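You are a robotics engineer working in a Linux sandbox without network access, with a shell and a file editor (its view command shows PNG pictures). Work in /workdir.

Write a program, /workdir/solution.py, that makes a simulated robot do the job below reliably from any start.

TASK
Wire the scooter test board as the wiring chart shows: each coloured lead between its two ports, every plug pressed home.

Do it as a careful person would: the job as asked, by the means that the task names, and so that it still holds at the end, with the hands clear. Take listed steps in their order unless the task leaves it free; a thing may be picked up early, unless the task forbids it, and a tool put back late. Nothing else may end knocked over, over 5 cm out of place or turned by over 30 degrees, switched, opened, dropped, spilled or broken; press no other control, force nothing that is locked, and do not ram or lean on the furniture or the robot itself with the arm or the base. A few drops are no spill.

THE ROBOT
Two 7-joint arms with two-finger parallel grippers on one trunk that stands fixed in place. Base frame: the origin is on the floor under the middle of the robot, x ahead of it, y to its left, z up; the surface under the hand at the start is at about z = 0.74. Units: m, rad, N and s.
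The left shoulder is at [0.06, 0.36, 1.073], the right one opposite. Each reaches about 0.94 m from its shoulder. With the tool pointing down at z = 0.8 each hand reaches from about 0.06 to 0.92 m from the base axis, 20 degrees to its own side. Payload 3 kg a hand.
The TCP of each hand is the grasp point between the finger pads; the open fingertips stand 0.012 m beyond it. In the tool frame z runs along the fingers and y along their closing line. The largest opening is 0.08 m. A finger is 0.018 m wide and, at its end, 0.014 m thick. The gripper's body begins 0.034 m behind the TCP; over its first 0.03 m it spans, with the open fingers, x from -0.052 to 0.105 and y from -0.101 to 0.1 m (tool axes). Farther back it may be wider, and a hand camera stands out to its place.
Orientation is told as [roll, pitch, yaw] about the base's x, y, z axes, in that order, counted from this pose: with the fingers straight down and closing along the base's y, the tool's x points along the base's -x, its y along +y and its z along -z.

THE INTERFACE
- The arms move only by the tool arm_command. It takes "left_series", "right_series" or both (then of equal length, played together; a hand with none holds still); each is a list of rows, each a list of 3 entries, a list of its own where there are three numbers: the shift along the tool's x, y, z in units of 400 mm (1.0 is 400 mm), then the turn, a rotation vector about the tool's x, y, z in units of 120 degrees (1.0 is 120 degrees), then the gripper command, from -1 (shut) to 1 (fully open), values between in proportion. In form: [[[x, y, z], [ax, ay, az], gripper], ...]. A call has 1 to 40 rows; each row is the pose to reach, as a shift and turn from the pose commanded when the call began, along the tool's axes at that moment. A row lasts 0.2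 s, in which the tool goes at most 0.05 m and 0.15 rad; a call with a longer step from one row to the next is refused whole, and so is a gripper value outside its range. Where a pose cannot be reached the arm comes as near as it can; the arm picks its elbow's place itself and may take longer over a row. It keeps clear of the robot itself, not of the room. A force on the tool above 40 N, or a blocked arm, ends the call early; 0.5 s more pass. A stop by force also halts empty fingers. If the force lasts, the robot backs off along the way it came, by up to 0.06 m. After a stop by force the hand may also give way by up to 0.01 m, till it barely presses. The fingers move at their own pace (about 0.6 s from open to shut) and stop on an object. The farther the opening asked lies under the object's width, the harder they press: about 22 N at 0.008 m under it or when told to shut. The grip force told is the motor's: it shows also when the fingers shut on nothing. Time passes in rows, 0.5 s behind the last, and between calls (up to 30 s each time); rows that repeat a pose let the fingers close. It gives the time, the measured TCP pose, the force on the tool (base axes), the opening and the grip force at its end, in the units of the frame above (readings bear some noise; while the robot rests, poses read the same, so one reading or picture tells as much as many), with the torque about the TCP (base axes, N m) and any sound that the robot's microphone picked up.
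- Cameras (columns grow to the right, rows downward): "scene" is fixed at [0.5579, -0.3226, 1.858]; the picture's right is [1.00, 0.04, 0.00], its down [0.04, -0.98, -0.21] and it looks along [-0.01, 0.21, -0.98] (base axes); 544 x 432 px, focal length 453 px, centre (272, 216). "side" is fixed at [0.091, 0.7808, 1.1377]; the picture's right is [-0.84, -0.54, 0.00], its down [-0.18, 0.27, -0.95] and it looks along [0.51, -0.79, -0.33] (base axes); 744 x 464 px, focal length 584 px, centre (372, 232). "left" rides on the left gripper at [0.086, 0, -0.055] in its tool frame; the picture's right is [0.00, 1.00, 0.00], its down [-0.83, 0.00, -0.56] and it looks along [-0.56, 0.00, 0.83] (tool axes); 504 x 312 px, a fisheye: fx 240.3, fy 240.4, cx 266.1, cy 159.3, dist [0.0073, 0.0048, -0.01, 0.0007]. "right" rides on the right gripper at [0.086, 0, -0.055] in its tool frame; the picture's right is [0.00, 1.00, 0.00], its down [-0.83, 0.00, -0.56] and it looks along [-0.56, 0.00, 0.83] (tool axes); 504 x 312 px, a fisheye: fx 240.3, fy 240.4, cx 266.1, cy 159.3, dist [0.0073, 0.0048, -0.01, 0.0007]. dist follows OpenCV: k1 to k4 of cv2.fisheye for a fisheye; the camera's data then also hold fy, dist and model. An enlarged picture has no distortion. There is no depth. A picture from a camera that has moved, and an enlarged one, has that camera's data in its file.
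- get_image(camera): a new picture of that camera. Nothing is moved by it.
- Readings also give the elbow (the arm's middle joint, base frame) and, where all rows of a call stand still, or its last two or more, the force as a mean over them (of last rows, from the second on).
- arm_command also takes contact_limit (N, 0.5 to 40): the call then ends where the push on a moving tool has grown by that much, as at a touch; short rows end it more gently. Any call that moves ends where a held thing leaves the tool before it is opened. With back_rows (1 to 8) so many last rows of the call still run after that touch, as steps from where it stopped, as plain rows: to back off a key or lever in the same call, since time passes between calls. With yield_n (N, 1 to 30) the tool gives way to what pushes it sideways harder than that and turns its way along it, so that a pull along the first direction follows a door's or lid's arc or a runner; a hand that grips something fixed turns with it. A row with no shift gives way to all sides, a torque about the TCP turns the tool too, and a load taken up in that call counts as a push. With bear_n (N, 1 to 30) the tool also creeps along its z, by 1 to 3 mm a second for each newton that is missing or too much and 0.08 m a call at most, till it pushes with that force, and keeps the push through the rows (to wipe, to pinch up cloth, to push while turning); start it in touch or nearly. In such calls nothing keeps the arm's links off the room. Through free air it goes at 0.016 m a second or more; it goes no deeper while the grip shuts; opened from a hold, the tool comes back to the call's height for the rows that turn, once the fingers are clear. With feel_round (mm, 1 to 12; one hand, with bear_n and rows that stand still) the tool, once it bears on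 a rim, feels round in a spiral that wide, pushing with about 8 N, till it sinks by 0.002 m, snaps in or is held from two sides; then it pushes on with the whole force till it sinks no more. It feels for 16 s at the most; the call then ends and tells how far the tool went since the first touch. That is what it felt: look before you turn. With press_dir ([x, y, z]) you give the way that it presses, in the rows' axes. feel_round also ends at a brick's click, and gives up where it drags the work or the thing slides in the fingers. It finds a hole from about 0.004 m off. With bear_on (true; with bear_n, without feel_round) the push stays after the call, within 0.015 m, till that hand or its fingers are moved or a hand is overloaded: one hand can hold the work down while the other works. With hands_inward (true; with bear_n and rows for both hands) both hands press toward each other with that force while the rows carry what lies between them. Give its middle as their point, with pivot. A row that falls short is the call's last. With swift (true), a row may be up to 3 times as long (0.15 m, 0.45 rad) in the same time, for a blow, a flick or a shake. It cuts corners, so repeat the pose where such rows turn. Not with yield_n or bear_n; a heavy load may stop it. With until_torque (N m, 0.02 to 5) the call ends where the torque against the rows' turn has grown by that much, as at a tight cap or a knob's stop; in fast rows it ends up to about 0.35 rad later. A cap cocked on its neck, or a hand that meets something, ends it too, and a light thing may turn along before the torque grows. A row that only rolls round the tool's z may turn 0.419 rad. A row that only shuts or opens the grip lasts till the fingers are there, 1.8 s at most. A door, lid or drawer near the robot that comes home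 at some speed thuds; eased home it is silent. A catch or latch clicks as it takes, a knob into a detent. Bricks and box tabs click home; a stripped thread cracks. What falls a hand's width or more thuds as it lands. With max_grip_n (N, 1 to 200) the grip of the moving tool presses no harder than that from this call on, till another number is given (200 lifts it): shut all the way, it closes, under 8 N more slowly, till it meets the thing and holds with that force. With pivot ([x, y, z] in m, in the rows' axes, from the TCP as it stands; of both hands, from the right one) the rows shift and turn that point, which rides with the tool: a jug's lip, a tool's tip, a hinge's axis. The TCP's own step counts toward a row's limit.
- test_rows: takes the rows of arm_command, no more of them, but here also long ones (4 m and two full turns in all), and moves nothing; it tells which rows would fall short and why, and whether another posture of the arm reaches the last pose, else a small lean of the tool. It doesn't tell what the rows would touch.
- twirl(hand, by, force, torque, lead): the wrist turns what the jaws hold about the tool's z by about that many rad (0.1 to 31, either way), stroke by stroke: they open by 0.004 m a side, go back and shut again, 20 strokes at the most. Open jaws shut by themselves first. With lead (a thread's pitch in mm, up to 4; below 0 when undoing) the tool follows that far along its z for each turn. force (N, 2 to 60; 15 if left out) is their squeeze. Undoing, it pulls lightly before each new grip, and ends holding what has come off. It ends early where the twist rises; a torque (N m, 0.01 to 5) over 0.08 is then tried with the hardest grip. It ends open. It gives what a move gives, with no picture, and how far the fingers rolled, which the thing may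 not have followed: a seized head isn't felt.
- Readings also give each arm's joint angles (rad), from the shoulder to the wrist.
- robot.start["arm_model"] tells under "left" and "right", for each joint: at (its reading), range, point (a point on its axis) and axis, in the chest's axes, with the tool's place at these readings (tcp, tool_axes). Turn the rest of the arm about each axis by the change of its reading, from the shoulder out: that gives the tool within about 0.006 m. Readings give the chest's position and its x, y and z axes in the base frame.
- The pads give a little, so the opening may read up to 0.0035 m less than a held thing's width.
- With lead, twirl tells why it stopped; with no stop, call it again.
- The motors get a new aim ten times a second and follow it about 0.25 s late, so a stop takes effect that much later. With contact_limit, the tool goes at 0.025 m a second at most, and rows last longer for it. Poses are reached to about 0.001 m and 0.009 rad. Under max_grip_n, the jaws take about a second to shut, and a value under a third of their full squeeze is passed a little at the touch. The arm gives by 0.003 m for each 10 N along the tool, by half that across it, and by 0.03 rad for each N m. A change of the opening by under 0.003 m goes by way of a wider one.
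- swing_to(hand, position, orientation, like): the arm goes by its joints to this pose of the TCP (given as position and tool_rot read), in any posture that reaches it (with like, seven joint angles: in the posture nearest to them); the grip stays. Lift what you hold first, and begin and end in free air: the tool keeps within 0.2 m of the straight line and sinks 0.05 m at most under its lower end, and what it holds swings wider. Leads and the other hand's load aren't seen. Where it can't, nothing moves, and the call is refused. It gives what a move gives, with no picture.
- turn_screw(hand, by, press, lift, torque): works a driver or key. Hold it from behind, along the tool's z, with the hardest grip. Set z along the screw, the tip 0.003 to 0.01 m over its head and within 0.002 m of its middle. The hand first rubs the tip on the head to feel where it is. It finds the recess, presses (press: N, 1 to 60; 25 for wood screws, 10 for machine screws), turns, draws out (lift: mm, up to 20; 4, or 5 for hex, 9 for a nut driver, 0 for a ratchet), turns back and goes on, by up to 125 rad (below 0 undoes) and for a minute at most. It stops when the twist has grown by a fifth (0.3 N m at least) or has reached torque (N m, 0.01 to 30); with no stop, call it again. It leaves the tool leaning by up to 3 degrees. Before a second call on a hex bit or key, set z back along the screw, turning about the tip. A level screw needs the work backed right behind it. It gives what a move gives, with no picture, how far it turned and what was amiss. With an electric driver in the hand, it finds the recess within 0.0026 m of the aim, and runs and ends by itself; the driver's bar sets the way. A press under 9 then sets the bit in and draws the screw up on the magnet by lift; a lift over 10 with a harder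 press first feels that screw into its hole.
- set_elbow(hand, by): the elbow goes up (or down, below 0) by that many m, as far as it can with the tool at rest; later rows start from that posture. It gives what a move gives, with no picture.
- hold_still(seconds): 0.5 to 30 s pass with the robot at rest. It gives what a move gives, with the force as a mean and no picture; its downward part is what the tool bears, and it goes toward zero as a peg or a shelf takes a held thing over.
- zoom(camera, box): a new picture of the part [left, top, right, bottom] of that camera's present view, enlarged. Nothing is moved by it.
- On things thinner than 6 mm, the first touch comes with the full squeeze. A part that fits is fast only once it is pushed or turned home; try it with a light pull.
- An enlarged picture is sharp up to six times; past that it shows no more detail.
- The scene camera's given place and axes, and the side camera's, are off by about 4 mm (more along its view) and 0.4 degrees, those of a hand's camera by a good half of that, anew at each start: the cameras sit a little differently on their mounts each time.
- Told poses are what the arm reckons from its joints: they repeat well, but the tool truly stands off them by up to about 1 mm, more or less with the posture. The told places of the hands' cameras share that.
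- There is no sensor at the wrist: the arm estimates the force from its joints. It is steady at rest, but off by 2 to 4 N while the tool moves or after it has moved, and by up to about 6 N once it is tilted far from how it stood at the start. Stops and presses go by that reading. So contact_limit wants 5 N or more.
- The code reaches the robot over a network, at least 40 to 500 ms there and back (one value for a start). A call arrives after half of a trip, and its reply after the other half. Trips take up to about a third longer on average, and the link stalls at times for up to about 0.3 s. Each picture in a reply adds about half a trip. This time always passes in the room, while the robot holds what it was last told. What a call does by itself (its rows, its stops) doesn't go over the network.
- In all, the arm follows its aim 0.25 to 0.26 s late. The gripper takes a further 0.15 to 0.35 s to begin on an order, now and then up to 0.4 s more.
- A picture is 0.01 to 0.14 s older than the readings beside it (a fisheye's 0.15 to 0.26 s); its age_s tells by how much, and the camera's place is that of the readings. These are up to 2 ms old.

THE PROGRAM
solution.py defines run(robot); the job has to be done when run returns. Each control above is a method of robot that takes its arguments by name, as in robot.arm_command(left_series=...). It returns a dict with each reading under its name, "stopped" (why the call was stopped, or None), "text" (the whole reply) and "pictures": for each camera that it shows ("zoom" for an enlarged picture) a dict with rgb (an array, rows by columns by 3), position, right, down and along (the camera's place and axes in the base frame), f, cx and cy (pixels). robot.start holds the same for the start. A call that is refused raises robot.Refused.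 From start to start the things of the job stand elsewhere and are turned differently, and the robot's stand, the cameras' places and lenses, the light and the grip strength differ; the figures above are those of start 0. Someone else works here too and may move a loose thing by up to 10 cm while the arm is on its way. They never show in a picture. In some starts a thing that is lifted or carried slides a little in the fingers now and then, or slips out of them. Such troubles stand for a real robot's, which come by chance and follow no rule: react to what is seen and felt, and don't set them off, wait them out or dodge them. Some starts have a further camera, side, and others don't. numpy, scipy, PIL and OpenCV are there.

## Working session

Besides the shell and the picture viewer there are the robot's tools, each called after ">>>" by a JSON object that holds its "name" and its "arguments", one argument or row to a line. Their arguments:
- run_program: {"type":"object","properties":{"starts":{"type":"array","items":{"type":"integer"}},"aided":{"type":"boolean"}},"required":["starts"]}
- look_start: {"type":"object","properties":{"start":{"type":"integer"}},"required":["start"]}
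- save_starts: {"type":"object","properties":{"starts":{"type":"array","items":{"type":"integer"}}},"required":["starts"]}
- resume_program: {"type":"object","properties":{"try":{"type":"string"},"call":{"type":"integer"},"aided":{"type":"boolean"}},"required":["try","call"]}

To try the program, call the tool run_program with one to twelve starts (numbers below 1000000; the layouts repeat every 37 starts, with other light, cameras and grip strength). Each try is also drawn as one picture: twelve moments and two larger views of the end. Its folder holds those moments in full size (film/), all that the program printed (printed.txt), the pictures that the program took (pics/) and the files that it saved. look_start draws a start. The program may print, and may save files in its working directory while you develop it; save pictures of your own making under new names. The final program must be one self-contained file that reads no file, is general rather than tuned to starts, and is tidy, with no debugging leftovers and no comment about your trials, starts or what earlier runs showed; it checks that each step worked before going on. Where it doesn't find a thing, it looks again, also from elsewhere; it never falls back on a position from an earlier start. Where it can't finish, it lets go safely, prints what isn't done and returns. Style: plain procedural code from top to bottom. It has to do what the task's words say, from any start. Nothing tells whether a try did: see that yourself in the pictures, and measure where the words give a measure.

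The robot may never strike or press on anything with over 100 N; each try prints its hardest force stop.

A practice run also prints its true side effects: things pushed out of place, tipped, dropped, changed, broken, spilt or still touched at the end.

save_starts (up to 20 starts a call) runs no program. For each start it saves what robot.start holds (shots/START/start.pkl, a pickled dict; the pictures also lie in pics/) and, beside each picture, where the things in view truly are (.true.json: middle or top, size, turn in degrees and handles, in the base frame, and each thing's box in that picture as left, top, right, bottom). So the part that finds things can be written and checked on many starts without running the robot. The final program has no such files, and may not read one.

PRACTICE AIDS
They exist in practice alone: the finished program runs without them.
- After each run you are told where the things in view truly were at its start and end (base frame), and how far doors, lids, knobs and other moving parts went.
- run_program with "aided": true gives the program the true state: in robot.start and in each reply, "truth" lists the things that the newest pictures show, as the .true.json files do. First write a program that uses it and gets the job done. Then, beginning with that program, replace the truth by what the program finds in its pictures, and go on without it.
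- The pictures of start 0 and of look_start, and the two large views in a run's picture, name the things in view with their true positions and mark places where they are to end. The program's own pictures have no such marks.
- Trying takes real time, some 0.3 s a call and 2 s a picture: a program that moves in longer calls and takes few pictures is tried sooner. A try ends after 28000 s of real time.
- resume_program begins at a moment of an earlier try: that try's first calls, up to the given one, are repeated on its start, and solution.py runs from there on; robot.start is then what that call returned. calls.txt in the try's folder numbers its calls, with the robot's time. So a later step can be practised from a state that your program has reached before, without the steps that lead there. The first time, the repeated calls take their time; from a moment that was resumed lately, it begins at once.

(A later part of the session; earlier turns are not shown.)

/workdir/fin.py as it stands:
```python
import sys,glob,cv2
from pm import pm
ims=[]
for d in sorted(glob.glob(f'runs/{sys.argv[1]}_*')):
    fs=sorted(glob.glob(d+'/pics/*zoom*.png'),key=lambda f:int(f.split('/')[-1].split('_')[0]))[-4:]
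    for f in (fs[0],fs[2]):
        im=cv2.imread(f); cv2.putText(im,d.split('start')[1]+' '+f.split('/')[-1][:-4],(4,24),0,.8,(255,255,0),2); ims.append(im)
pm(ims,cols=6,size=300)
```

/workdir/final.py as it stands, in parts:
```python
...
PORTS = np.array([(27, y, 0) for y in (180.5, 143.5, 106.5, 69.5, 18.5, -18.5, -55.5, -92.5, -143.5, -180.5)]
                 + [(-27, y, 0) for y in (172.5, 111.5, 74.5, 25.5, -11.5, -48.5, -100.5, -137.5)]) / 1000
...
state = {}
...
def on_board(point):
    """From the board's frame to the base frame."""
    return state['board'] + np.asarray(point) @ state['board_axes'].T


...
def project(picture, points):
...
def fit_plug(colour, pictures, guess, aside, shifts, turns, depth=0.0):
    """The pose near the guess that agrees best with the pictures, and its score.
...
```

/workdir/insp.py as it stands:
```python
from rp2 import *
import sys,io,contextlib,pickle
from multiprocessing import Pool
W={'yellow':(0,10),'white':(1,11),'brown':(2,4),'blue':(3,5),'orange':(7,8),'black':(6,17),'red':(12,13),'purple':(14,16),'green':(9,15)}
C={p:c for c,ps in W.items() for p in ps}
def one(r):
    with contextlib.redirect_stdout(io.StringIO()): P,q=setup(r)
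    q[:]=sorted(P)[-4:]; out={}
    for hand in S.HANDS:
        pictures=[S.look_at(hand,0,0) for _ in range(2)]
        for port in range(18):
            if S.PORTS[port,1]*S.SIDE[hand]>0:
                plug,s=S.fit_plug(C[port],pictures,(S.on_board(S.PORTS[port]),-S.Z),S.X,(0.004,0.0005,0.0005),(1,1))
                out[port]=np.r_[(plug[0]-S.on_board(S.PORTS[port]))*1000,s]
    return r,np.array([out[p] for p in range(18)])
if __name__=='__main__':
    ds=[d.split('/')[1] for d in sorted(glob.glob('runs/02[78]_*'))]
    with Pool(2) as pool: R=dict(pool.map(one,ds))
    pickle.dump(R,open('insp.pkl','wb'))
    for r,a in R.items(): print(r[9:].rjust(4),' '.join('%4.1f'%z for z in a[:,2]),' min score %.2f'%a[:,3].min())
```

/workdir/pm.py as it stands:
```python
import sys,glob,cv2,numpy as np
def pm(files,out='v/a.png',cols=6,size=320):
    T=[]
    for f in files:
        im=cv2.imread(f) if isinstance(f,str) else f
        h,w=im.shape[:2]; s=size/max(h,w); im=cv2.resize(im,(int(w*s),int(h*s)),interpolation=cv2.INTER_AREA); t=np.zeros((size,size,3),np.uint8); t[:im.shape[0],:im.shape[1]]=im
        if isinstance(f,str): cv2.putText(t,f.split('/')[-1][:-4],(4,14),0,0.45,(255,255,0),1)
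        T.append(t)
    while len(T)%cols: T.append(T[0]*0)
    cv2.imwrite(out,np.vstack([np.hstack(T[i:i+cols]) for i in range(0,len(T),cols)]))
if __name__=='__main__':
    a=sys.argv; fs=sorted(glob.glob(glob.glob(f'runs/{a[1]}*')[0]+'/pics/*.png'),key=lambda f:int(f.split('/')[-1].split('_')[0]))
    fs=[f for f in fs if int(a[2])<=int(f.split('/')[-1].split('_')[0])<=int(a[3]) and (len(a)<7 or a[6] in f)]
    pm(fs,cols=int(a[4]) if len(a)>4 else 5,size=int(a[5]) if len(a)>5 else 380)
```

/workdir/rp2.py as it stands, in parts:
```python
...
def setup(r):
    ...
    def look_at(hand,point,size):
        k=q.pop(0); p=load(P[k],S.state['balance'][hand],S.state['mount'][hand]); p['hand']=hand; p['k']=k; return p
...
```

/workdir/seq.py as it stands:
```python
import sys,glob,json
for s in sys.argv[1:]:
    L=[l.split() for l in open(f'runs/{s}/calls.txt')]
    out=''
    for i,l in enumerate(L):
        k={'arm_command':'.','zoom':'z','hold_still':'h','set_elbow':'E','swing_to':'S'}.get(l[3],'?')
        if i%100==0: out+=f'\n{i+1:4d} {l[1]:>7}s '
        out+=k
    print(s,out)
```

>>> {"name": "run_program", "arguments": {
  "starts": [7402,7404,7406,7408,7410,7411,7413,7414,7415,7417,7420,7436]
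}}

```text
start 7402: the program ran to its end; ended at 1138 s after 701 calls; force stops 0; side effects: none; picture: runs/031_start7402/film.png
truly, at the start (base frame, m): orange patch lead middle [0.612, 0.231, 0.743]; orange plug middle [0.465, 0.222, 0.746], turned -87.0 degrees; orange plug middle [0.759, 0.239, 0.746], turned -87.0 degrees; yellow patch lead middle [0.591, 0.276, 0.743]; yellow plug middle [0.443, 0.272, 0.746], turned -88.0 degrees; yellow plug middle [0.738, 0.279, 0.746], turned -88.0 degrees; purple patch lead middle [0.565, 0.332, 0.743]; purple plug middle [0.418, 0.338, 0.746], turned -92.0 degrees; purple plug middle [0.712, 0.325, 0.746], turned -92.0 degrees; brown patch lead middle [0.6, 0.373, 0.743]; brown plug middle [0.453, 0.374, 0.746], turned -90.0 degrees; brown plug middle [0.747, 0.373, 0.746], turned -90.0 degrees; black patch lead middle [0.536, 0.411, 0.743]; black plug middle [0.389, 0.414, 0.746], turned -91.0 degrees; black plug middle [0.683, 0.408, 0.746], turned -91.0 degrees; green patch lead middle [0.55, -0.268, 0.743]
truly, at the end (base frame, m): orange patch lead middle [0.592, -0.144, 0.802]; orange plug middle [0.551, -0.163, 0.777], turned -85.0 degrees; orange plug middle [0.552, -0.113, 0.777], turned -102.0 degrees; yellow patch lead middle [0.561, 0.149, 0.811]; yellow plug middle [0.497, 0.152, 0.777], turned -86.0 degrees; yellow plug middle [0.551, 0.16, 0.777], turned -99.0 degrees; purple patch lead middle [0.537, -0.071, 0.817]; purple plug middle [0.498, -0.121, 0.777], turned -87.0 degrees; purple plug middle [0.497, -0.032, 0.777], turned -104.0 degrees; brown patch lead middle [0.586, 0.039, 0.795]; brown plug middle [0.552, -0.002, 0.777], turned -88.0 degrees; brown plug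 middle [0.551, 0.086, 0.777], turned -145.0 degrees; black patch lead middle [0.555, -0.11, 0.806]; black plug middle [0.498, -0.159, 0.777], turned -83.0 degrees; black plug middle [0.552, -0.076, 0.777], turned -103.0 degrees; green patch lead middle [0.561, -0.131, 0.814]
next_step: the left hand closed to 0.0000 m, which is not a cross hold
All leads are wired.

start 7404: the program ran to its end; ended at 1450 s after 790 calls; force stops 0; side effects: none; picture: runs/031_start7404/film.png
truly, at the start (base frame, m): orange patch lead middle [0.758, 0.233, 0.743]; orange plug middle [0.611, 0.221, 0.746], turned -85.0 degrees; orange plug middle [0.904, 0.244, 0.746], turned -85.0 degrees; yellow patch lead middle [0.713, 0.253, 0.743]; yellow plug middle [0.568, 0.239, 0.746], turned -90.0 degrees; yellow plug middle [0.854, 0.294, 0.754], turned -66.0 degrees; purple patch lead middle [0.739, 0.294, 0.743]; purple plug middle [0.592, 0.291, 0.746], turned -89.0 degrees; purple plug middle [0.886, 0.299, 0.746], turned -88.0 degrees; brown patch lead middle [0.75, 0.351, 0.743]; brown plug middle [0.603, 0.363, 0.746], turned -94.0 degrees; brown plug middle [0.897, 0.34, 0.746], turned -94.0 degrees; black patch lead middle [0.759, 0.436, 0.743]; black plug middle [0.613, 0.447, 0.746], turned -94.0 degrees; black plug middle [0.906, 0.426, 0.746], turned -94.0 degrees; green patch lead middle [0.715, -0.27, 0.743]
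truly, at the end (base frame, m): orange patch lead middle [0.742, -0.144, 0.811]; orange plug middle [0.701, -0.164, 0.777], turned -87.0 degrees; orange plug middle [0.702, -0.113, 0.777], turned -95.0 degrees; yellow patch lead middle [0.714, 0.15, 0.808]; yellow plug middle [0.648, 0.152, 0.777], turned -73.0 degrees; yellow plug middle [0.702, 0.16, 0.777], turned -99.0 degrees; purple patch lead middle [0.687, -0.082, 0.823]; purple plug middle [0.647, -0.121, 0.777], turned -90.0 degrees; purple plug middle [0.648, -0.032, 0.777], turned -98.0 degrees; brown patch lead middle [0.74, 0.051, 0.803]; brown plug middle [0.703, -0.002, 0.777], turned -69.0 degrees; brown plug middle [0.702, 0.087, 0.777], turned -96.0 degrees; black patch lead middle [0.711, -0.13, 0.825]; black plug middle [0.648, -0.158, 0.777], turned -94.0 degrees; black plug middle [0.701, -0.076, 0.777], turned -97.0 degrees; green patch lead middle [0.709, -0.133, 0.824]
next_step: the plug is no longer where it was seen
All leads are wired.

start 7406: the program ran to its end; ended at 1106 s after 660 calls; force stops 0; side effects: none; picture: runs/031_start7406/film.png
truly, at the start (base frame, m): orange patch lead middle [0.649, 0.117, 0.743]; orange plug middle [0.502, 0.127, 0.746], turned -94.0 degrees; orange plug middle [0.796, 0.106, 0.746], turned -94.0 degrees; yellow patch lead middle [0.607, 0.167, 0.743]; yellow plug middle [0.46, 0.175, 0.746], turned -93.0 degrees; yellow plug middle [0.754, 0.158, 0.746], turned -93.0 degrees; purple patch lead middle [0.659, 0.225, 0.743]; purple plug middle [0.512, 0.229, 0.746], turned -91.0 degrees; purple plug middle [0.806, 0.222, 0.746], turned -91.0 degrees; brown patch lead middle [0.616, 0.273, 0.743]; brown plug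 middle [0.469, 0.269, 0.746], turned -88.0 degrees; brown plug middle [0.763, 0.277, 0.746], turned -89.0 degrees; black patch lead middle [0.598, 0.357, 0.743]; black plug middle [0.453, 0.333, 0.746], turned -81.0 degrees; black plug middle [0.744, 0.38, 0.746], turned -81.0 degrees; green patch lead middle [0.628, -0.364, 0.743]
truly, at the end (base frame, m): orange patch lead middle [0.644, -0.246, 0.807]; orange plug middle [0.602, -0.263, 0.777], turned -92.0 degrees; orange plug middle [0.602, -0.213, 0.777], turned -95.0 degrees; yellow patch lead middle [0.61, 0.041, 0.826]; yellow plug middle [0.548, 0.052, 0.777], turned -89.0 degrees; yellow plug middle [0.602, 0.061, 0.777], turned -94.0 degrees; purple patch lead middle [0.588, -0.182, 0.823]; purple plug middle [0.548, -0.221, 0.777], turned -93.0 degrees; purple plug middle [0.548, -0.132, 0.777], turned -96.0 degrees; brown patch lead middle [0.641, -0.062, 0.81]; brown plug middle [0.602, -0.102, 0.777], turned -87.0 degrees; brown plug middle [0.602, -0.014, 0.777], turned -103.0 degrees; black patch lead middle [0.612, -0.231, 0.824]; black plug middle [0.548, -0.258, 0.777], turned -94.0 degrees; black plug middle [0.602, -0.176, 0.777], turned -98.0 degrees; green patch lead middle [0.61, -0.23, 0.818]
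All leads are wired.

start 7408: the program ran to its end; ended at 1395 s after 698 calls; force stops 0; side effects: none; picture: runs/031_start7408/film.png
truly, at the start (base frame, m): orange patch lead middle [0.701, 0.13, 0.743]; orange plug middle [0.554, 0.143, 0.746], turned -95.0 degrees; orange plug middle [0.848, 0.117, 0.746], turned -95.0 degrees; yellow patch lead middle [0.639, 0.179, 0.743]; yellow plug middle [0.492, 0.176, 0.746], turned -89.0 degrees; yellow plug middle [0.786, 0.183, 0.746], turned -89.0 degrees; purple patch lead middle [0.698, 0.232, 0.743]; purple plug middle [0.551, 0.23, 0.746], turned -89.0 degrees; purple plug middle [0.845, 0.234, 0.746], turned -89.0 degrees; brown patch lead middle [0.696, 0.279, 0.743]; brown plug middle [0.549, 0.275, 0.746], turned -88.0 degrees; brown plug middle [0.843, 0.284, 0.746], turned -88.0 degrees; black patch lead middle [0.646, 0.342, 0.743]; black plug middle [0.5, 0.323, 0.746], turned -83.0 degrees; black plug middle [0.792, 0.361, 0.746], turned -83.0 degrees; green patch lead middle [0.703, -0.361, 0.743]
truly, at the end (base frame, m): orange patch lead middle [0.692, -0.242, 0.803]; orange plug middle [0.652, -0.264, 0.777], turned -92.0 degrees; orange plug middle [0.651, -0.213, 0.777], turned -96.0 degrees; yellow patch lead middle [0.661, 0.048, 0.811]; yellow plug middle [0.597, 0.052, 0.777], turned -93.0 degrees; yellow plug middle [0.651, 0.06, 0.777], turned -93.0 degrees; purple patch lead middle [0.637, -0.173, 0.821]; purple plug middle [0.597, -0.221, 0.777], turned -90.0 degrees; purple plug middle [0.597, -0.132, 0.777], turned -97.0 degrees; brown patch lead middle [0.689, -0.064, 0.799]; brown plug middle [0.652, -0.103, 0.777], turned -94.0 degrees;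 brown plug middle [0.652, -0.013, 0.777], turned -90.0 degrees; black patch lead middle [0.665, -0.224, 0.815]; black plug middle [0.597, -0.258, 0.777], turned -94.0 degrees; black plug middle [0.653, -0.176, 0.777], turned -88.0 degrees; green patch lead middle [0.658, -0.231, 0.818]
All leads are wired.

start 7410: the program ran to its end; ended at 1437 s after 691 calls; force stops 0; side effects: none; picture: runs/031_start7410/film.png
truly, at the start (base frame, m): orange patch lead middle [0.564, 0.278, 0.743]; orange plug middle [0.418, 0.262, 0.746], turned -84.0 degrees; orange plug middle [0.711, 0.294, 0.746], turned -84.0 degrees; yellow patch lead middle [0.546, 0.34, 0.743]; yellow plug middle [0.399, 0.342, 0.746], turned -91.0 degrees; yellow plug middle [0.693, 0.338, 0.746], turned -91.0 degrees; purple patch lead middle [0.569, 0.387, 0.743]; purple plug middle [0.422, 0.386, 0.746], turned -89.0 degrees; purple plug middle [0.716, 0.388, 0.746], turned -89.0 degrees; brown patch lead middle [0.542, 0.423, 0.743]; brown plug middle [0.395, 0.418, 0.746], turned -88.0 degrees; brown plug middle [0.689, 0.428, 0.746], turned -88.0 degrees; black patch lead middle [0.592, 0.495, 0.743]; black plug middle [0.445, 0.487, 0.746], turned -87.0 degrees; black plug middle [0.739, 0.503, 0.746], turned -87.0 degrees; green patch lead middle [0.545, -0.217, 0.743]
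truly, at the end (base frame, m): orange patch lead middle [0.593, -0.094, 0.812]; orange plug middle [0.552, -0.113, 0.777], turned -85.0 degrees; orange plug middle [0.552, -0.063, 0.777], turned -101.0 degrees; yellow patch lead middle [0.561, 0.196, 0.825]; yellow plug middle [0.498, 0.202, 0.777], turned -86.0 degrees; yellow plug middle [0.553, 0.211, 0.777], turned -101.0 degrees; purple patch lead middle [0.54, -0.03, 0.823]; purple plug middle [0.498, -0.071, 0.777], turned -93.0 degrees; purple plug middle [0.499, 0.019, 0.777], turned -97.0 degrees; brown patch lead middle [0.593, 0.087, 0.812]; brown plug middle [0.552, 0.048, 0.777], turned -79.0 degrees; brown plug middle [0.552, 0.137, 0.777], turned -99.0 degrees; black patch lead middle [0.563, -0.081, 0.825]; black plug middle [0.498, -0.108, 0.777], turned -84.0 degrees; black plug middle [0.552, -0.026, 0.777], turned -101.0 degrees; green patch lead middle [0.559, -0.082, 0.822]
All leads are wired.

start 7411: the program ran to its end; ended at 1171 s after 699 calls; force stops 0; side effects: none; picture: runs/031_start7411/film.png
truly, at the start (base frame, m): orange patch lead middle [0.543, 0.234, 0.743]; orange plug middle [0.396, 0.228, 0.746], turned -88.0 degrees; orange plug middle [0.69, 0.241, 0.746], turned -88.0 degrees; yellow patch lead middle [0.546, 0.284, 0.743]; yellow plug middle [0.398, 0.282, 0.746], turned -89.0 degrees; yellow plug middle [0.693, 0.286, 0.746], turned -89.0 degrees; purple patch lead middle [0.567, 0.318, 0.743]; purple plug middle [0.42, 0.316, 0.746], turned -89.0 degrees; purple plug middle [0.714, 0.321, 0.746], turned -89.0 degrees; brown patch lead middle [0.563, 0.412, 0.744]; brown plug middle [0.429, 0.473, 0.746], turned -116.0 degrees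; brown plug middle [0.7, 0.357, 0.746], turned -109.0 degrees; black patch lead middle [0.586, 0.432, 0.743]; black plug middle [0.447, 0.383, 0.746], turned -68.0 degrees; black plug middle [0.729, 0.466, 0.746], turned -80.0 degrees; green patch lead middle [0.611, -0.249, 0.744]
truly, at the end (base frame, m): orange patch lead middle [0.592, -0.133, 0.802]; orange plug middle [0.552, -0.163, 0.777], turned -84.0 degrees; orange plug middle [0.552, -0.113, 0.777], turned -97.0 degrees; yellow patch lead middle [0.56, 0.147, 0.825]; yellow plug middle [0.498, 0.152, 0.777], turned -86.0 degrees; yellow plug middle [0.551, 0.16, 0.777], turned -102.0 degrees; purple patch lead middle [0.536, -0.075, 0.824]; purple plug middle [0.497, -0.121, 0.777], turned -85.0 degrees; purple plug middle [0.498, -0.032, 0.777], turned -102.0 degrees; brown patch lead middle [0.59, 0.04, 0.804]; brown plug middle [0.551, -0.001, 0.777], turned -80.0 degrees; brown plug middle [0.551, 0.086, 0.777], turned -102.0 degrees; black patch lead middle [0.559, -0.135, 0.821]; black plug middle [0.497, -0.159, 0.777], turned -92.0 degrees; black plug middle [0.551, -0.076, 0.777], turned -98.0 degrees; green patch lead middle [0.556, -0.125, 0.818]
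All leads are wired.

start 7413: the program ran to its end; ended at 1261 s after 728 calls; force stops 0; side effects: none; picture: runs/031_start7413/film.png
truly, at the start (base frame, m): orange patch lead middle [0.682, 0.136, 0.744]; orange plug middle [0.536, 0.155, 0.746], turned -99.0 degrees; orange plug middle [0.83, 0.136, 0.746], turned -84.0 degrees; yellow patch lead middle [0.667, 0.145, 0.743]; yellow plug middle [0.525, 0.108, 0.746], turned -78.0 degrees; yellow plug middle [0.808, 0.181, 0.746], turned -78.0 degrees; purple patch lead middle [0.673, 0.217, 0.743]; purple plug middle [0.525, 0.215, 0.746], turned -89.0 degrees; purple plug middle [0.82, 0.22, 0.746], turned -89.0 degrees; brown patch lead middle [0.657, 0.252, 0.743]; brown plug middle [0.51, 0.25, 0.746], turned -89.0 degrees; brown plug middle [0.805, 0.255, 0.746], turned -89.0 degrees; black patch lead middle [0.699, 0.335, 0.743]; black plug middle [0.555, 0.305, 0.746], turned -78.0 degrees; black plug middle [0.843, 0.364, 0.746], turned -78.0 degrees; green patch lead middle [0.675, -0.371, 0.743]
truly, at the end (base frame, m): orange patch lead middle [0.694, -0.245, 0.811]; orange plug middle [0.652, -0.264, 0.777], turned -98.0 degrees; orange plug middle [0.652, -0.213, 0.777], turned -88.0 degrees; yellow patch lead middle [0.656, 0.042, 0.826]; yellow plug middle [0.597, 0.052, 0.777], turned -77.0 degrees; yellow plug middle [0.651, 0.06, 0.777], turned -100.0 degrees; purple patch lead middle [0.638, -0.179, 0.822]; purple plug middle [0.597, -0.221, 0.777], turned -84.0 degrees; purple plug middle [0.598, -0.132, 0.777], turned -101.0 degrees; brown patch lead middle [0.691, -0.064, 0.804]; brown plug middle [0.651, -0.102, 0.777], turned -82.0 degrees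; brown plug middle [0.652, -0.014, 0.777], turned -101.0 degrees; black patch lead middle [0.662, -0.225, 0.82]; black plug middle [0.597, -0.259, 0.777], turned -82.0 degrees; black plug middle [0.653, -0.176, 0.777], turned -143.0 degrees; green patch lead middle [0.657, -0.232, 0.82]
next_step: the left hand closed to 0.0000 m, which is not a cross hold
All leads are wired.

start 7414: the program ran to its end; ended at 1713 s after 928 calls; force stops 0; side effects: none; picture: runs/031_start7414/film.png
truly, at the start (base frame, m): orange patch lead middle [0.706, 0.225, 0.743]; orange plug middle [0.56, 0.213, 0.746], turned -85.0 degrees; orange plug middle [0.853, 0.237, 0.746], turned -85.0 degrees; yellow patch lead middle [0.686, 0.265, 0.743]; yellow plug middle [0.539, 0.256, 0.746], turned -86.0 degrees; yellow plug middle [0.833, 0.276, 0.746], turned -84.0 degrees; purple patch lead middle [0.754, 0.292, 0.743]; purple plug middle [0.607, 0.304, 0.746], turned -94.0 degrees; purple plug middle [0.901, 0.279, 0.746], turned -95.0 degrees; brown patch lead middle [0.739, 0.416, 0.743]; brown plug middle [0.598, 0.377, 0.746], turned -78.0 degrees; brown plug middle [0.879, 0.463, 0.746], turned -72.0 degrees; black patch lead middle [0.737, 0.428, 0.744]; black plug middle [0.591, 0.447, 0.746], turned -97.0 degrees; black plug middle [0.881, 0.402, 0.746], turned -103.0 degrees; green patch lead middle [0.734, -0.279, 0.743]
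truly, at the end (base frame, m): orange patch lead middle [0.739, -0.133, 0.793]; orange plug middle [0.701, -0.163, 0.777], turned -78.0 degrees; orange plug middle [0.702, -0.113, 0.777], turned 175.0 degrees; yellow patch lead middle [0.716, 0.149, 0.808]; yellow plug middle [0.649, 0.152, 0.777], turned -97.0 degrees; yellow plug middle [0.701, 0.16, 0.777], turned -84.0 degrees; purple patch lead middle [0.686, -0.083, 0.821]; purple plug middle [0.648, -0.121, 0.777], turned -89.0 degrees; purple plug middle [0.647, -0.032, 0.778], turned -98.0 degrees; brown patch lead middle [0.741, 0.05, 0.805]; brown plug middle [0.703, -0.002, 0.777], turned -84.0 degrees; brown plug middle [0.702, 0.088, 0.777], turned -93.0 degrees; black patch lead middle [0.712, -0.131, 0.821]; black plug middle [0.647, -0.158, 0.777], turned 64.0 degrees; black plug middle [0.703, -0.076, 0.778], turned 135.0 degrees; green patch lead middle [0.71, -0.132, 0.817]
next_step: the left hand closed to 0.0000 m, which is not a cross hold
next_step: the left hand closed to 0.0000 m, which is not a cross hold
next_step: the plug did not snap home
next_step: the plug did not snap home
Not done: these leads are not home in both ports: red, brown, blue, white

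start 7415: the program ran to its end; ended at 1105 s after 695 calls; force stops 0; side effects: none; picture: runs/031_start7415/film.png
truly, at the start (base frame, m): orange patch lead middle [0.592, 0.241, 0.743]; orange plug middle [0.445, 0.24, 0.746], turned -90.0 degrees; orange plug middle [0.739, 0.241, 0.746], turned -90.0 degrees; yellow patch lead middle [0.565, 0.276, 0.743]; yellow plug middle [0.418, 0.276, 0.746], turned -90.0 degrees; yellow plug middle [0.712, 0.276, 0.746], turned -90.0 degrees; purple patch lead middle [0.552, 0.323, 0.743]; purple plug middle [0.405, 0.313, 0.746], turned -86.0 degrees; purple plug middle [0.699, 0.332, 0.746], turned -86.0 degrees; brown patch lead middle [0.537, 0.413, 0.743]; brown plug middle [0.395, 0.453, 0.746], turned -105.0 degrees; brown plug middle [0.678, 0.373, 0.746], turned -106.0 degrees; black patch lead middle [0.612, 0.435, 0.744]; black plug middle [0.469, 0.397, 0.747], turned -70.0 degrees; black plug middle [0.757, 0.456, 0.746], turned -83.0 degrees; green patch lead middle [0.581, -0.267, 0.743]
truly, at the end (base frame, m): orange patch lead middle [0.594, -0.144, 0.814]; orange plug middle [0.552, -0.163, 0.777], turned -95.0 degrees; orange plug middle [0.553, -0.113, 0.777], turned -97.0 degrees; yellow patch lead middle [0.556, 0.14, 0.827]; yellow plug middle [0.498, 0.152, 0.777], turned -87.0 degrees; yellow plug middle [0.552, 0.16, 0.777], turned -98.0 degrees; purple patch lead middle [0.539, -0.08, 0.823]; purple plug middle [0.498, -0.121, 0.777], turned -90.0 degrees; purple plug middle [0.499, -0.032, 0.777], turned -100.0 degrees; brown patch lead middle [0.592, 0.036, 0.812]; brown plug middle [0.552, -0.002, 0.777], turned -94.0 degrees; brown plug middle [0.552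, 0.086, 0.777], turned -95.0 degrees; black patch lead middle [0.562, -0.131, 0.826]; black plug middle [0.498, -0.158, 0.777], turned -91.0 degrees; black plug middle [0.552, -0.076, 0.777], turned -99.0 degrees; green patch lead middle [0.558, -0.131, 0.824]
All leads are wired.

start 7417: the program ran to its end; ended at 1262 s after 723 calls; force stops 0; side effects: none; picture: runs/031_start7417/film.png
truly, at the start (base frame, m): orange patch lead middle [0.727, 0.23, 0.743]; orange plug middle [0.58, 0.23, 0.746], turned -90.0 degrees; orange plug middle [0.874, 0.231, 0.746], turned -90.0 degrees; yellow patch lead middle [0.736, 0.274, 0.743]; yellow plug middle [0.588, 0.272, 0.746], turned -89.0 degrees; yellow plug middle [0.883, 0.276, 0.746], turned -89.0 degrees; purple patch lead middle [0.743, 0.324, 0.743]; purple plug middle [0.596, 0.313, 0.746], turned -86.0 degrees; purple plug middle [0.889, 0.335, 0.746], turned -86.0 degrees; brown patch lead middle [0.69, 0.366, 0.743]; brown plug middle [0.542, 0.362, 0.746], turned -88.0 degrees; brown plug middle [0.837, 0.371, 0.746], turned -88.0 degrees; black patch lead middle [0.689, 0.421, 0.743]; black plug middle [0.543, 0.408, 0.746], turned -85.0 degrees; black plug middle [0.836, 0.434, 0.746], turned -85.0 degrees; green patch lead middle [0.732, -0.28, 0.743]
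truly, at the end (base frame, m): orange patch lead middle [0.74, -0.141, 0.802]; orange plug middle [0.701, -0.163, 0.777], turned -86.0 degrees; orange plug middle [0.701, -0.113, 0.777], turned -99.0 degrees; yellow patch lead middle [0.711, 0.143, 0.81]; yellow plug middle [0.647, 0.152, 0.777], turned -82.0 degrees; yellow plug middle [0.702, 0.16, 0.777], turned -95.0 degrees; purple patch lead middle [0.686, -0.075, 0.822]; purple plug middle [0.647, -0.121, 0.777], turned -94.0 degrees; purple plug middle [0.647, -0.032, 0.777], turned -96.0 degrees; brown patch lead middle [0.739, 0.047, 0.803]; brown plug middle [0.701, -0.002, 0.777], turned -82.0 degrees; brown plug middle [0.701, 0.086, 0.777], turned -89.0 degrees; black patch lead middle [0.693, -0.127, 0.795]; black plug middle [0.647, -0.159, 0.777], turned -93.0 degrees; black plug middle [0.702, -0.075, 0.777], turned -170.0 degrees; green patch lead middle [0.709, -0.132, 0.815]
next_step: the plug does not sit well across the fingers
All leads are wired.

start 7420: the program ran to its end; ended at 1101 s after 671 calls; force stops 0; side effects: none; picture: runs/031_start7420/film.png
truly, at the start (base frame, m): orange patch lead middle [0.59, 0.173, 0.743]; orange plug middle [0.443, 0.165, 0.746], turned -87.0 degrees; orange plug middle [0.737, 0.181, 0.746], turned -87.0 degrees; yellow patch lead middle [0.627, 0.221, 0.743]; yellow plug middle [0.479, 0.225, 0.746], turned -91.0 degrees; yellow plug middle [0.774, 0.218, 0.746], turned -91.0 degrees; purple patch lead middle [0.653, 0.274, 0.743]; purple plug middle [0.506, 0.276, 0.746], turned -90.0 degrees; purple plug middle [0.8, 0.273, 0.746], turned -91.0 degrees; brown patch lead middle [0.64, 0.365, 0.743]; brown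 plug middle [0.499, 0.406, 0.746], turned -102.0 degrees; brown plug middle [0.782, 0.325, 0.746], turned -103.0 degrees; black patch lead middle [0.6, 0.386, 0.744]; black plug middle [0.461, 0.341, 0.746], turned -76.0 degrees; black plug middle [0.738, 0.43, 0.746], turned -78.0 degrees; green patch lead middle [0.596, -0.327, 0.743]
truly, at the end (base frame, m): orange patch lead middle [0.641, -0.196, 0.807]; orange plug middle [0.602, -0.214, 0.777], turned -92.0 degrees; orange plug middle [0.602, -0.163, 0.777], turned -95.0 degrees; yellow patch lead middle [0.612, 0.1, 0.818]; yellow plug middle [0.548, 0.102, 0.777], turned -90.0 degrees; yellow plug middle [0.602, 0.11, 0.777], turned -96.0 degrees; purple patch lead middle [0.588, -0.131, 0.822]; purple plug middle [0.548, -0.171, 0.777], turned -90.0 degrees; purple plug middle [0.549, -0.082, 0.777], turned -100.0 degrees; brown patch lead middle [0.64, -0.013, 0.806]; brown plug middle [0.601, -0.052, 0.777], turned -96.0 degrees; brown plug middle [0.602, 0.037, 0.777], turned -93.0 degrees; black patch lead middle [0.612, -0.188, 0.815]; black plug middle [0.548, -0.208, 0.777], turned 125.0 degrees; black plug middle [0.602, -0.126, 0.777], turned 65.0 degrees; green patch lead middle [0.609, -0.183, 0.82]
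All leads are wired.

start 7436: the program ran to its end; ended at 1320 s after 723 calls; force stops 0; side effects: none; picture: runs/031_start7436/film.png
truly, at the start (base frame, m): orange patch lead middle [0.713, 0.125, 0.743]; orange plug middle [0.567, 0.11, 0.746], turned -84.0 degrees; orange plug middle [0.86, 0.14, 0.746], turned -84.0 degrees; yellow patch lead middle [0.698, 0.177, 0.743]; yellow plug middle [0.551, 0.174, 0.746], turned -89.0 degrees; yellow plug middle [0.845, 0.179, 0.746], turned -89.0 degrees; purple patch lead middle [0.752, 0.239, 0.743]; purple plug middle [0.604, 0.238, 0.746], turned -90.0 degrees; purple plug middle [0.899, 0.239, 0.746], turned -90.0 degrees; brown patch lead middle [0.733, 0.272, 0.743]; brown plug middle [0.586, 0.269, 0.746], turned -89.0 degrees; brown plug middle [0.88, 0.275, 0.746], turned -89.0 degrees; black patch lead middle [0.74, 0.352, 0.743]; black plug middle [0.596, 0.319, 0.746], turned -77.0 degrees; black plug middle [0.884, 0.384, 0.746], turned -77.0 degrees; green patch lead middle [0.719, -0.373, 0.743]
truly, at the end (base frame, m): orange patch lead middle [0.744, -0.243, 0.809]; orange plug middle [0.702, -0.263, 0.777], turned -85.0 degrees; orange plug middle [0.703, -0.213, 0.777], turned -99.0 degrees; yellow patch lead middle [0.715, 0.05, 0.807]; yellow plug middle [0.649, 0.052, 0.777], turned -79.0 degrees; yellow plug middle [0.701, 0.06, 0.777], turned -97.0 degrees; purple patch lead middle [0.687, -0.182, 0.823]; purple plug middle [0.648, -0.221, 0.777], turned -97.0 degrees; purple plug middle [0.648, -0.132, 0.777], turned -97.0 degrees; brown patch lead middle [0.74, -0.061, 0.806]; brown plug middle [0.702, -0.101, 0.777], turned -93.0 degrees; brown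 plug middle [0.702, -0.013, 0.777], turned -96.0 degrees; black patch lead middle [0.711, -0.23, 0.825]; black plug middle [0.648, -0.258, 0.777], turned -87.0 degrees; black plug middle [0.702, -0.176, 0.777], turned -101.0 degrees; green patch lead middle [0.709, -0.232, 0.821]
All leads are wired.
```

```bash
cd /workdir; sed -i "s/runs\/02\[78\]_\*/runs\/031_*/; s/insp.pkl/insp31.pkl/" insp.py && python3 insp.py; python3 seq.py 031_start7414; python3 fin.py 031
```

```text
7402 -1.7 -0.5 -1.7 -1.2 -0.9 -0.8 -0.9 -1.3 -0.6 -1.9 -0.5 -1.0 -1.6 -1.1 -0.7  0.0  0.7 -1.6  min score 0.57
7404  0.3  0.6 -1.4 -0.9 -1.5 -0.7 -0.7 -0.9 -1.1 -1.2  0.8  0.1 -1.2 -0.6 -0.6  0.3 -1.2 -1.0  min score 0.62
7406  0.2 -0.1 -1.7 -1.4 -1.3 -4.1 -3.8 -1.2 -1.6 -3.4 -0.6 -0.4 -1.7 -1.5 -4.2 -3.6 -2.9 -2.4  min score 0.62
7408 -2.1  1.0 -0.4  0.6 -1.9  0.7 -0.6  0.4  0.2 -0.3  0.4  0.6 -0.0 -1.0  0.0  0.2 -0.7 -0.0  min score 0.49
7410  0.2 -0.0 -1.2 -0.4 -1.4 -2.3 -1.8  0.3 -0.1 -2.0 -1.5 -0.4 -0.3 -1.2  0.3 -1.6  0.2 -1.4  min score 0.71
7411 -1.2  0.3 -1.1 -0.2 -0.2 -3.4 -0.3 -3.7 -1.3 -0.1 -0.5 -0.1 -0.5 -0.4 -4.4 -3.0 -2.3 -2.9  min score 0.59
7413 -2.5 -0.9 -2.3 -0.8 -2.5 -2.4 -2.4 -2.1  0.4 -1.3 -0.4 -0.6 -2.3 -2.3 -1.2 -1.6 -1.6 -1.4  min score 0.62
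7414  1.6  4.6 -1.0  3.5  5.1 -2.0 -2.7 -1.4  1.0  0.2  2.2  4.7  4.1  4.2 -0.5 -0.8 -1.4 -1.7  min score 0.47
7415 -0.9 -2.0 -2.1 -0.8 -0.3 -1.5 -1.8  0.3 -0.3 -1.8 -1.4 -1.5 -0.2 -0.9  0.2 -1.5 -0.3 -2.0  min score 0.54
7417 -1.3 -1.7 -1.6 -0.6 -0.8 -2.9 -2.2 -2.9 -2.3 -2.4 -1.7 -1.0 -1.4 -0.9 -3.0 -2.6 -2.7 -0.9  min score 0.60
7420 -0.5 -0.5 -1.0 -1.1 -1.7 -1.3 -0.5 -0.6 -0.7 -0.9 -0.2 -0.5 -1.6 -1.7 -0.6 -1.0 -0.3 -1.6  min score 0.56
7436 -0.5 -2.7 -3.0 -2.7 -1.8 -2.9 -2.7 -1.6 -2.7 -2.7 -2.6 -2.6 -2.6 -3.8 -2.0 -2.3 -2.9 -2.3  min score 0.59
031_start7414 
   1     2.0s ..z.z.z.z.z.....z.z.z.z.z.....z..z.z.zzz.z............zzz...zzzzz.zzz.z......zhzhz.zz.......z.zz....
 101   168.0s .zhzhz.zz....zzz......z.zz......zzz.......S.zzz...zzz.z......z.zz.......zhzhz.zz....zzz.......z.zz..
 201   334.3s ...zzz.......S.zzzzz.z............zzz...zzz.z......z.zz......zhzhz.zz....zzz......z.zz......zzz.....
 301   504.0s ...zzzzz...zzz.z......zhzhzhz.zz.......z.zz.....zhzhz.zz.....zzz......z.zz.......zzz........SS.zzz..
 401   673.0s .zzz.z......z.zz.....zhzhz.zz....zzz......z.zz.....zzz........zzz...zzz.z......zhzhzhz.zz........zhz
 501   845.3s hzhzhzhz.zz........z.zz......zhzhz.zz....zzz........z.zz......zzz........zzz.z......z.zz.....zhzhzhz
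 601  1020.8s .zz....zzz......z.zz.......zzz........zzz..........zzz.........S.zzz.z......zhzhz.zz.......z.zz.....
 701  1226.5s zhzhz.zz.....zzz......z.zz......zzz.......S.zzz.z......z.zz.....zhzhz.zz......zzz......z.zz.....zzz.
 801  1413.4s .......z.z..z.z........zzz.........z.z.S.z.z.......zzz..............zzz.................zzz.........
 901  1648.8s ......zzz........z.z..z.z.S.
```

View /workdir/v/a.png

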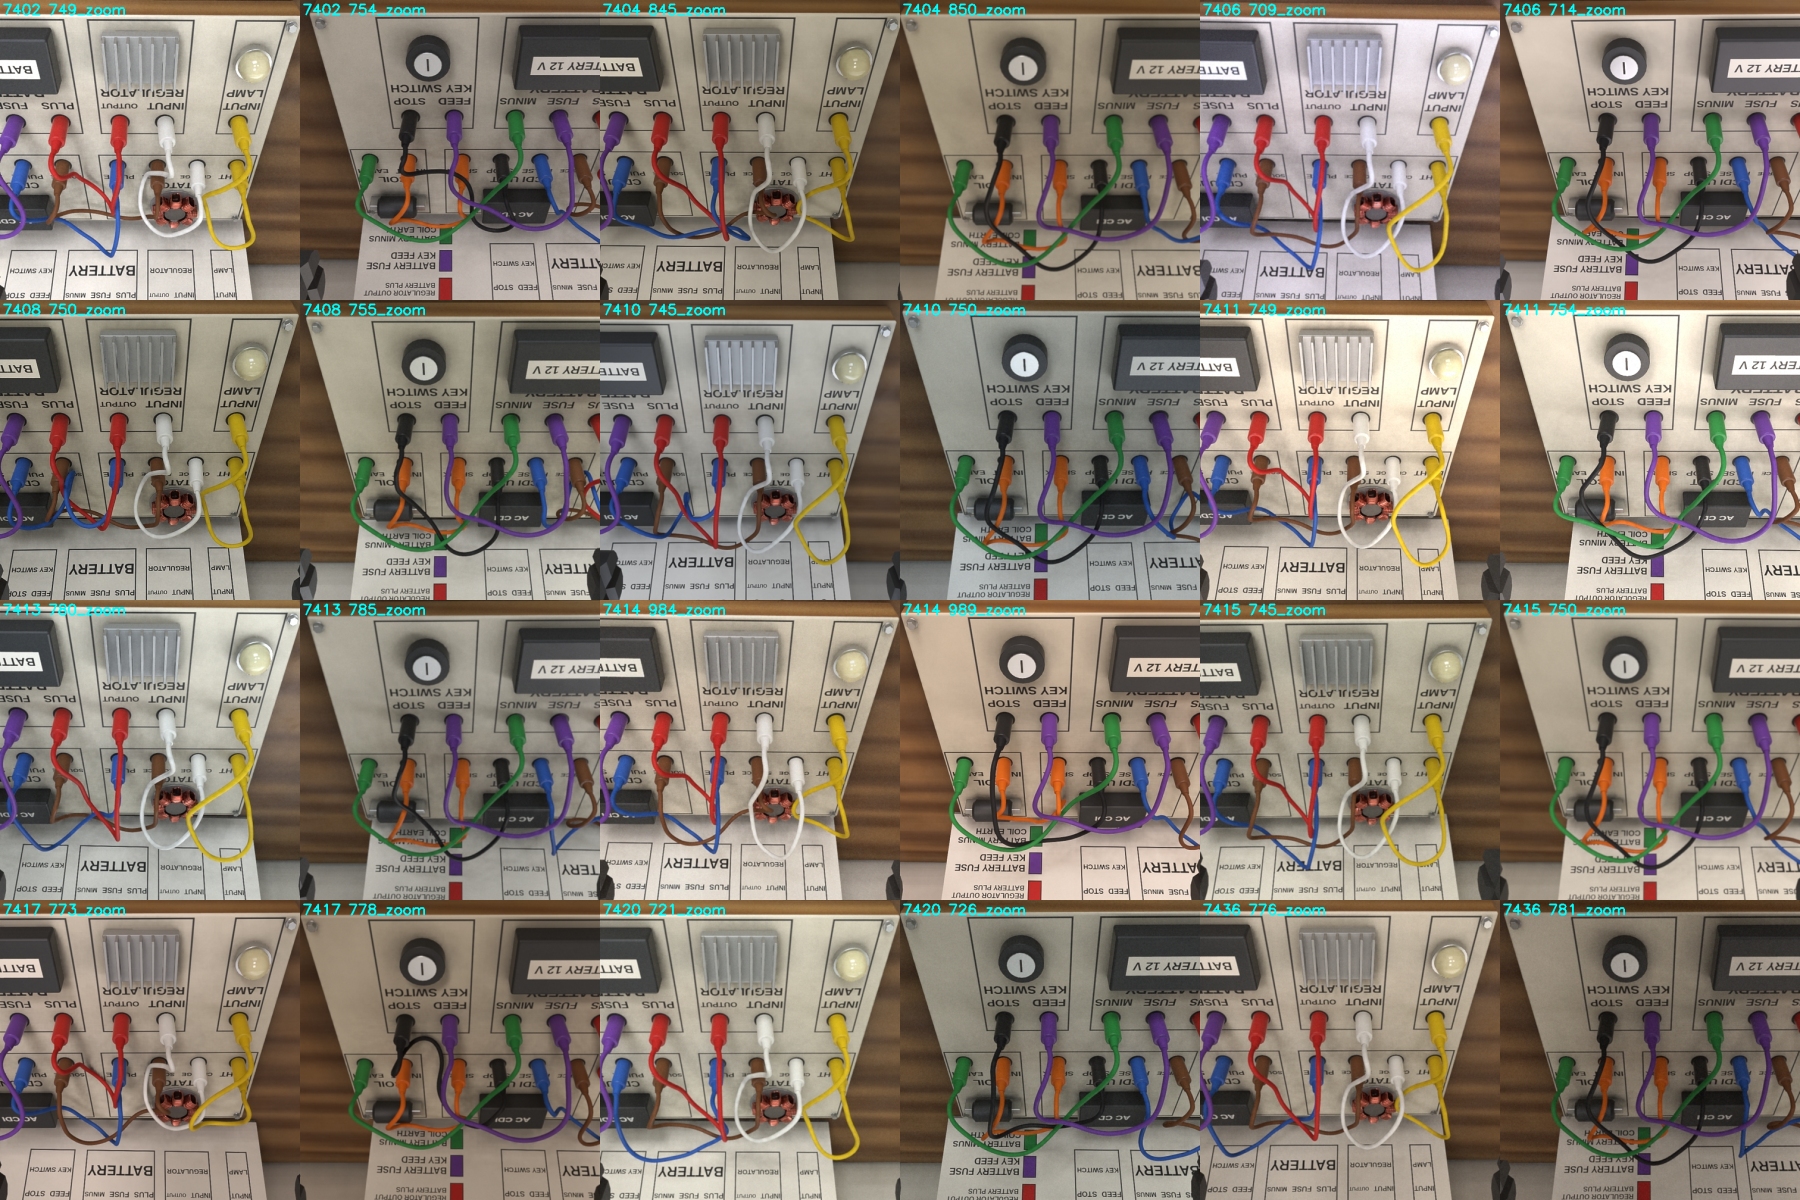

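```bash
cd /workdir && cat rp.py | head -30; cat > i2.py <<'P'
from rp2 import *
from insp import C
from pm import pm
import cv2
P,q=setup('031_start7414')
ks=sorted(P); print(ks[-40:])
ims=[]
for pair in ((808,810),(836,838),(918,920)):
    pair=[min(ks,key=lambda k:abs(k-p)) for p in pair]
    q[:]=pair; pics_=[S.look_at('left',0,0) for _ in pair]
    print(pair,[p['position'] for p in pics_])
    for name,pp in (('both',pics_),('a',pics_[:1]),('b',pics_[1:])):
        out=[]
        for port in (0,1,2,3,4,10,11,12,13):
            plug,s=S.fit_plug(C[port],pp,(S.on_board(S.PORTS[port]),-S.Z),S.X,(0.004,0.0005,0.0005),(1,1))
            out.append('%4.1f/%.2f'%((plug[0][2]-S.state['board'][2])*1000,s))
        print(name.ljust(5),*out)
    for p in pics_:
        im=cv2.cvtColor(p['rgb'],cv2.COLOR_RGB2BGR).copy()
        for port in range(18):
            for h,r in ((0,0.008),(0.026,0.0065)):
                ring=S.on_board(S.PORTS[port])+np.array([[r*np.cos(a),r*np.sin(a),h] for a in np.linspace(0,6.283,24)])
                cv2.polylines(im,[(S.project(p,ring)*16).astype(np.int32)],True,(0,255,0),1,cv2.LINE_AA,4)
        ims.append(im)
pm(ims[:2]+ims[4:],cols=2,size=750)
P
python3 i2.py
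```

```text
import glob,json,cv2,numpy as np
import final as S
def pics(r):
    L=[l.split() for l in open(f'runs/{r}/calls.txt')]; Z=[l for l in L if l[3]=='zoom']
    fs=sorted(glob.glob(f'runs/{r}/pics/*zoom*.png'),key=lambda f:int(f.split('/')[-1].split('_')[0]))
    return {int(l[0]):f for l,f in zip(Z,fs)}
def load(f,bal=1,mount=np.zeros(7)):
    j=json.load(open(f[:-3]+'json')); j={k:np.array(v) if isinstance(v,list) else v for k,v in j.items()}
    p=S.remount(j,mount); p['rgb']=np.clip(cv2.imread(f)[...,::-1]*bal,0,255).astype(np.uint8); return p
def balance(r):
    P=pics(r); ks=sorted(P); sc,mid,yaw=S.search_board(load(P[ks[0]])); S.state.update(board=mid,board_axes=S.turn(S.Z,yaw),seated={})
    out={}
    for h,k in (('left',ks[4]),('right',ks[9])):
        p=load(P[k]); bare=S.on_board(S.grid(np.array([-0.01,-0.05,0]),S.X/500,S.Y/500,10,50))
        m=np.median(S.sample_at(p['rgb'],S.project(p,bare)),(0,1)); g=S.BOARD_TINT/m; out[h]=g/g[1]; out[h+'_board']=m
    return out
if __name__=='__main__':
    np.set_printoptions(precision=2,suppress=True,linewidth=200)
    r='028_start3727'; P=pics(r); B=balance(r); print(B, list(S.COLOURS))
    for e,c in ((372,375),(399,402),(413,416),(440,443),(469,471)):
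        pe,pc=load(P[e],B['left']),load(P[c],B['left'])
        pt=S.on_level(pe,[pe['rgb'].shape[1]/2,pe['rgb'].shape[0]/2],0.7465)
        plug,s=S.fit_plug('black',[pe],(pt-S.X*0.013,-S.X),S.Y,(0.004,0.003,0.0002),(10,4))
        plug2,s2=S.fit_plug('black',[pe,pc],plug,np.cross(S.Z,plug[1]),(0.003,0.003,0.001),(3,6),0.006)
        print(c,'scores %.2f %.2f'%(s,s2))
        for p in (pe,pc):
            middle=plug2[0]-plug2[1]*0.013
            patch=S.grid(middle-(p['axes'][:,0]+p['axes'][:,1])*0.004,*p['axes'].T[:2]*0.001,9,9)
            rgb=np.median(S.sample_at(p['rgb'],S.project(p,patch)),(0,1))
            print('   ',rgb,np.array([S.unlikeness(rgb,n) for n in S.COLOURS]),S.has_colour(p,'black',middle))
[ 0.6756 -0.0212  0.7643] {'left': array([-0.    ,  0.0006, -0.0023, -0.0042, -0.0016, -0.0035, -0.0071]), 'right': array([ 0.0009,  0.0007,  0.0015, -0.0054, -0.0003,  0.0006, -0.0001])} {'left': array([0.9681, 1.    , 1.0212]), 'right': array([0.9273, 1.    , 1.0491])}
[767, 769, 771, 772, 779, 780, 781, 788, 790, 791, 797, 798, 799, 808, 810, 813, 815, 824, 825, 826, 836, 838, 842, 844, 852, 853, 854, 869, 870, 871, 889, 890, 891, 907, 908, 909, 918, 920, 923, 925]
[808, 810] [array([0.4373, 0.0786, 1.0044]), array([0.5164, 0.2149, 1.0312])]
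both   0.3/0.73  1.2/0.83  1.4/0.71  2.2/0.75  1.3/0.51  0.1/0.87 -1.2/0.56  2.5/0.80  2.2/0.79
a     -1.6/0.68 -0.4/0.98 -1.7/0.69 -0.5/0.83  2.0/0.57  0.2/1.00 -0.9/0.99 -1.2/0.92  0.5/0.92
b     -3.6/0.92 -3.0/0.96 -1.5/0.88 -2.2/0.92  0.5/0.54 -1.8/1.02 -3.1/0.84 -2.3/0.81  0.1/0.86
[836, 838] [array([0.4374, 0.0808, 1.0038]), array([0.5163, 0.2135, 1.0326])]
both   0.6/0.68  2.0/0.82  2.6/0.69  3.5/0.76  2.5/0.46  1.8/0.83  3.6/0.75  3.8/0.80  3.6/0.76
a      0.3/0.68  0.5/1.03 -1.1/0.67 -0.6/0.94 -0.9/0.61  0.6/1.08 -1.0/0.99 -0.7/0.97  0.4/0.90
b     -4.8/0.94 -2.1/0.94 -2.3/0.91 -4.0/0.91  0.1/0.52 -3.0/0.95 -1.4/0.80 -2.1/0.79 -0.7/0.83
[918, 920] [array([0.4378, 0.0792, 1.0041]), array([0.5178, 0.2138, 1.0324])]
both   1.6/0.70  4.6/0.84 -1.0/0.75  3.5/0.75  5.1/0.47  2.2/0.86  4.7/0.83  4.1/0.82  4.2/0.78
a      0.9/0.69  1.5/1.05 -1.8/0.68 -0.4/0.71 -0.1/0.62  0.9/0.98  0.1/1.04 -0.7/0.90  0.4/0.92
b     -2.3/0.91 -2.2/0.84 -2.8/0.88 -1.0/0.89  2.1/0.52 -0.7/0.97  0.8/0.86  2.4/0.82 -0.1/0.84
```

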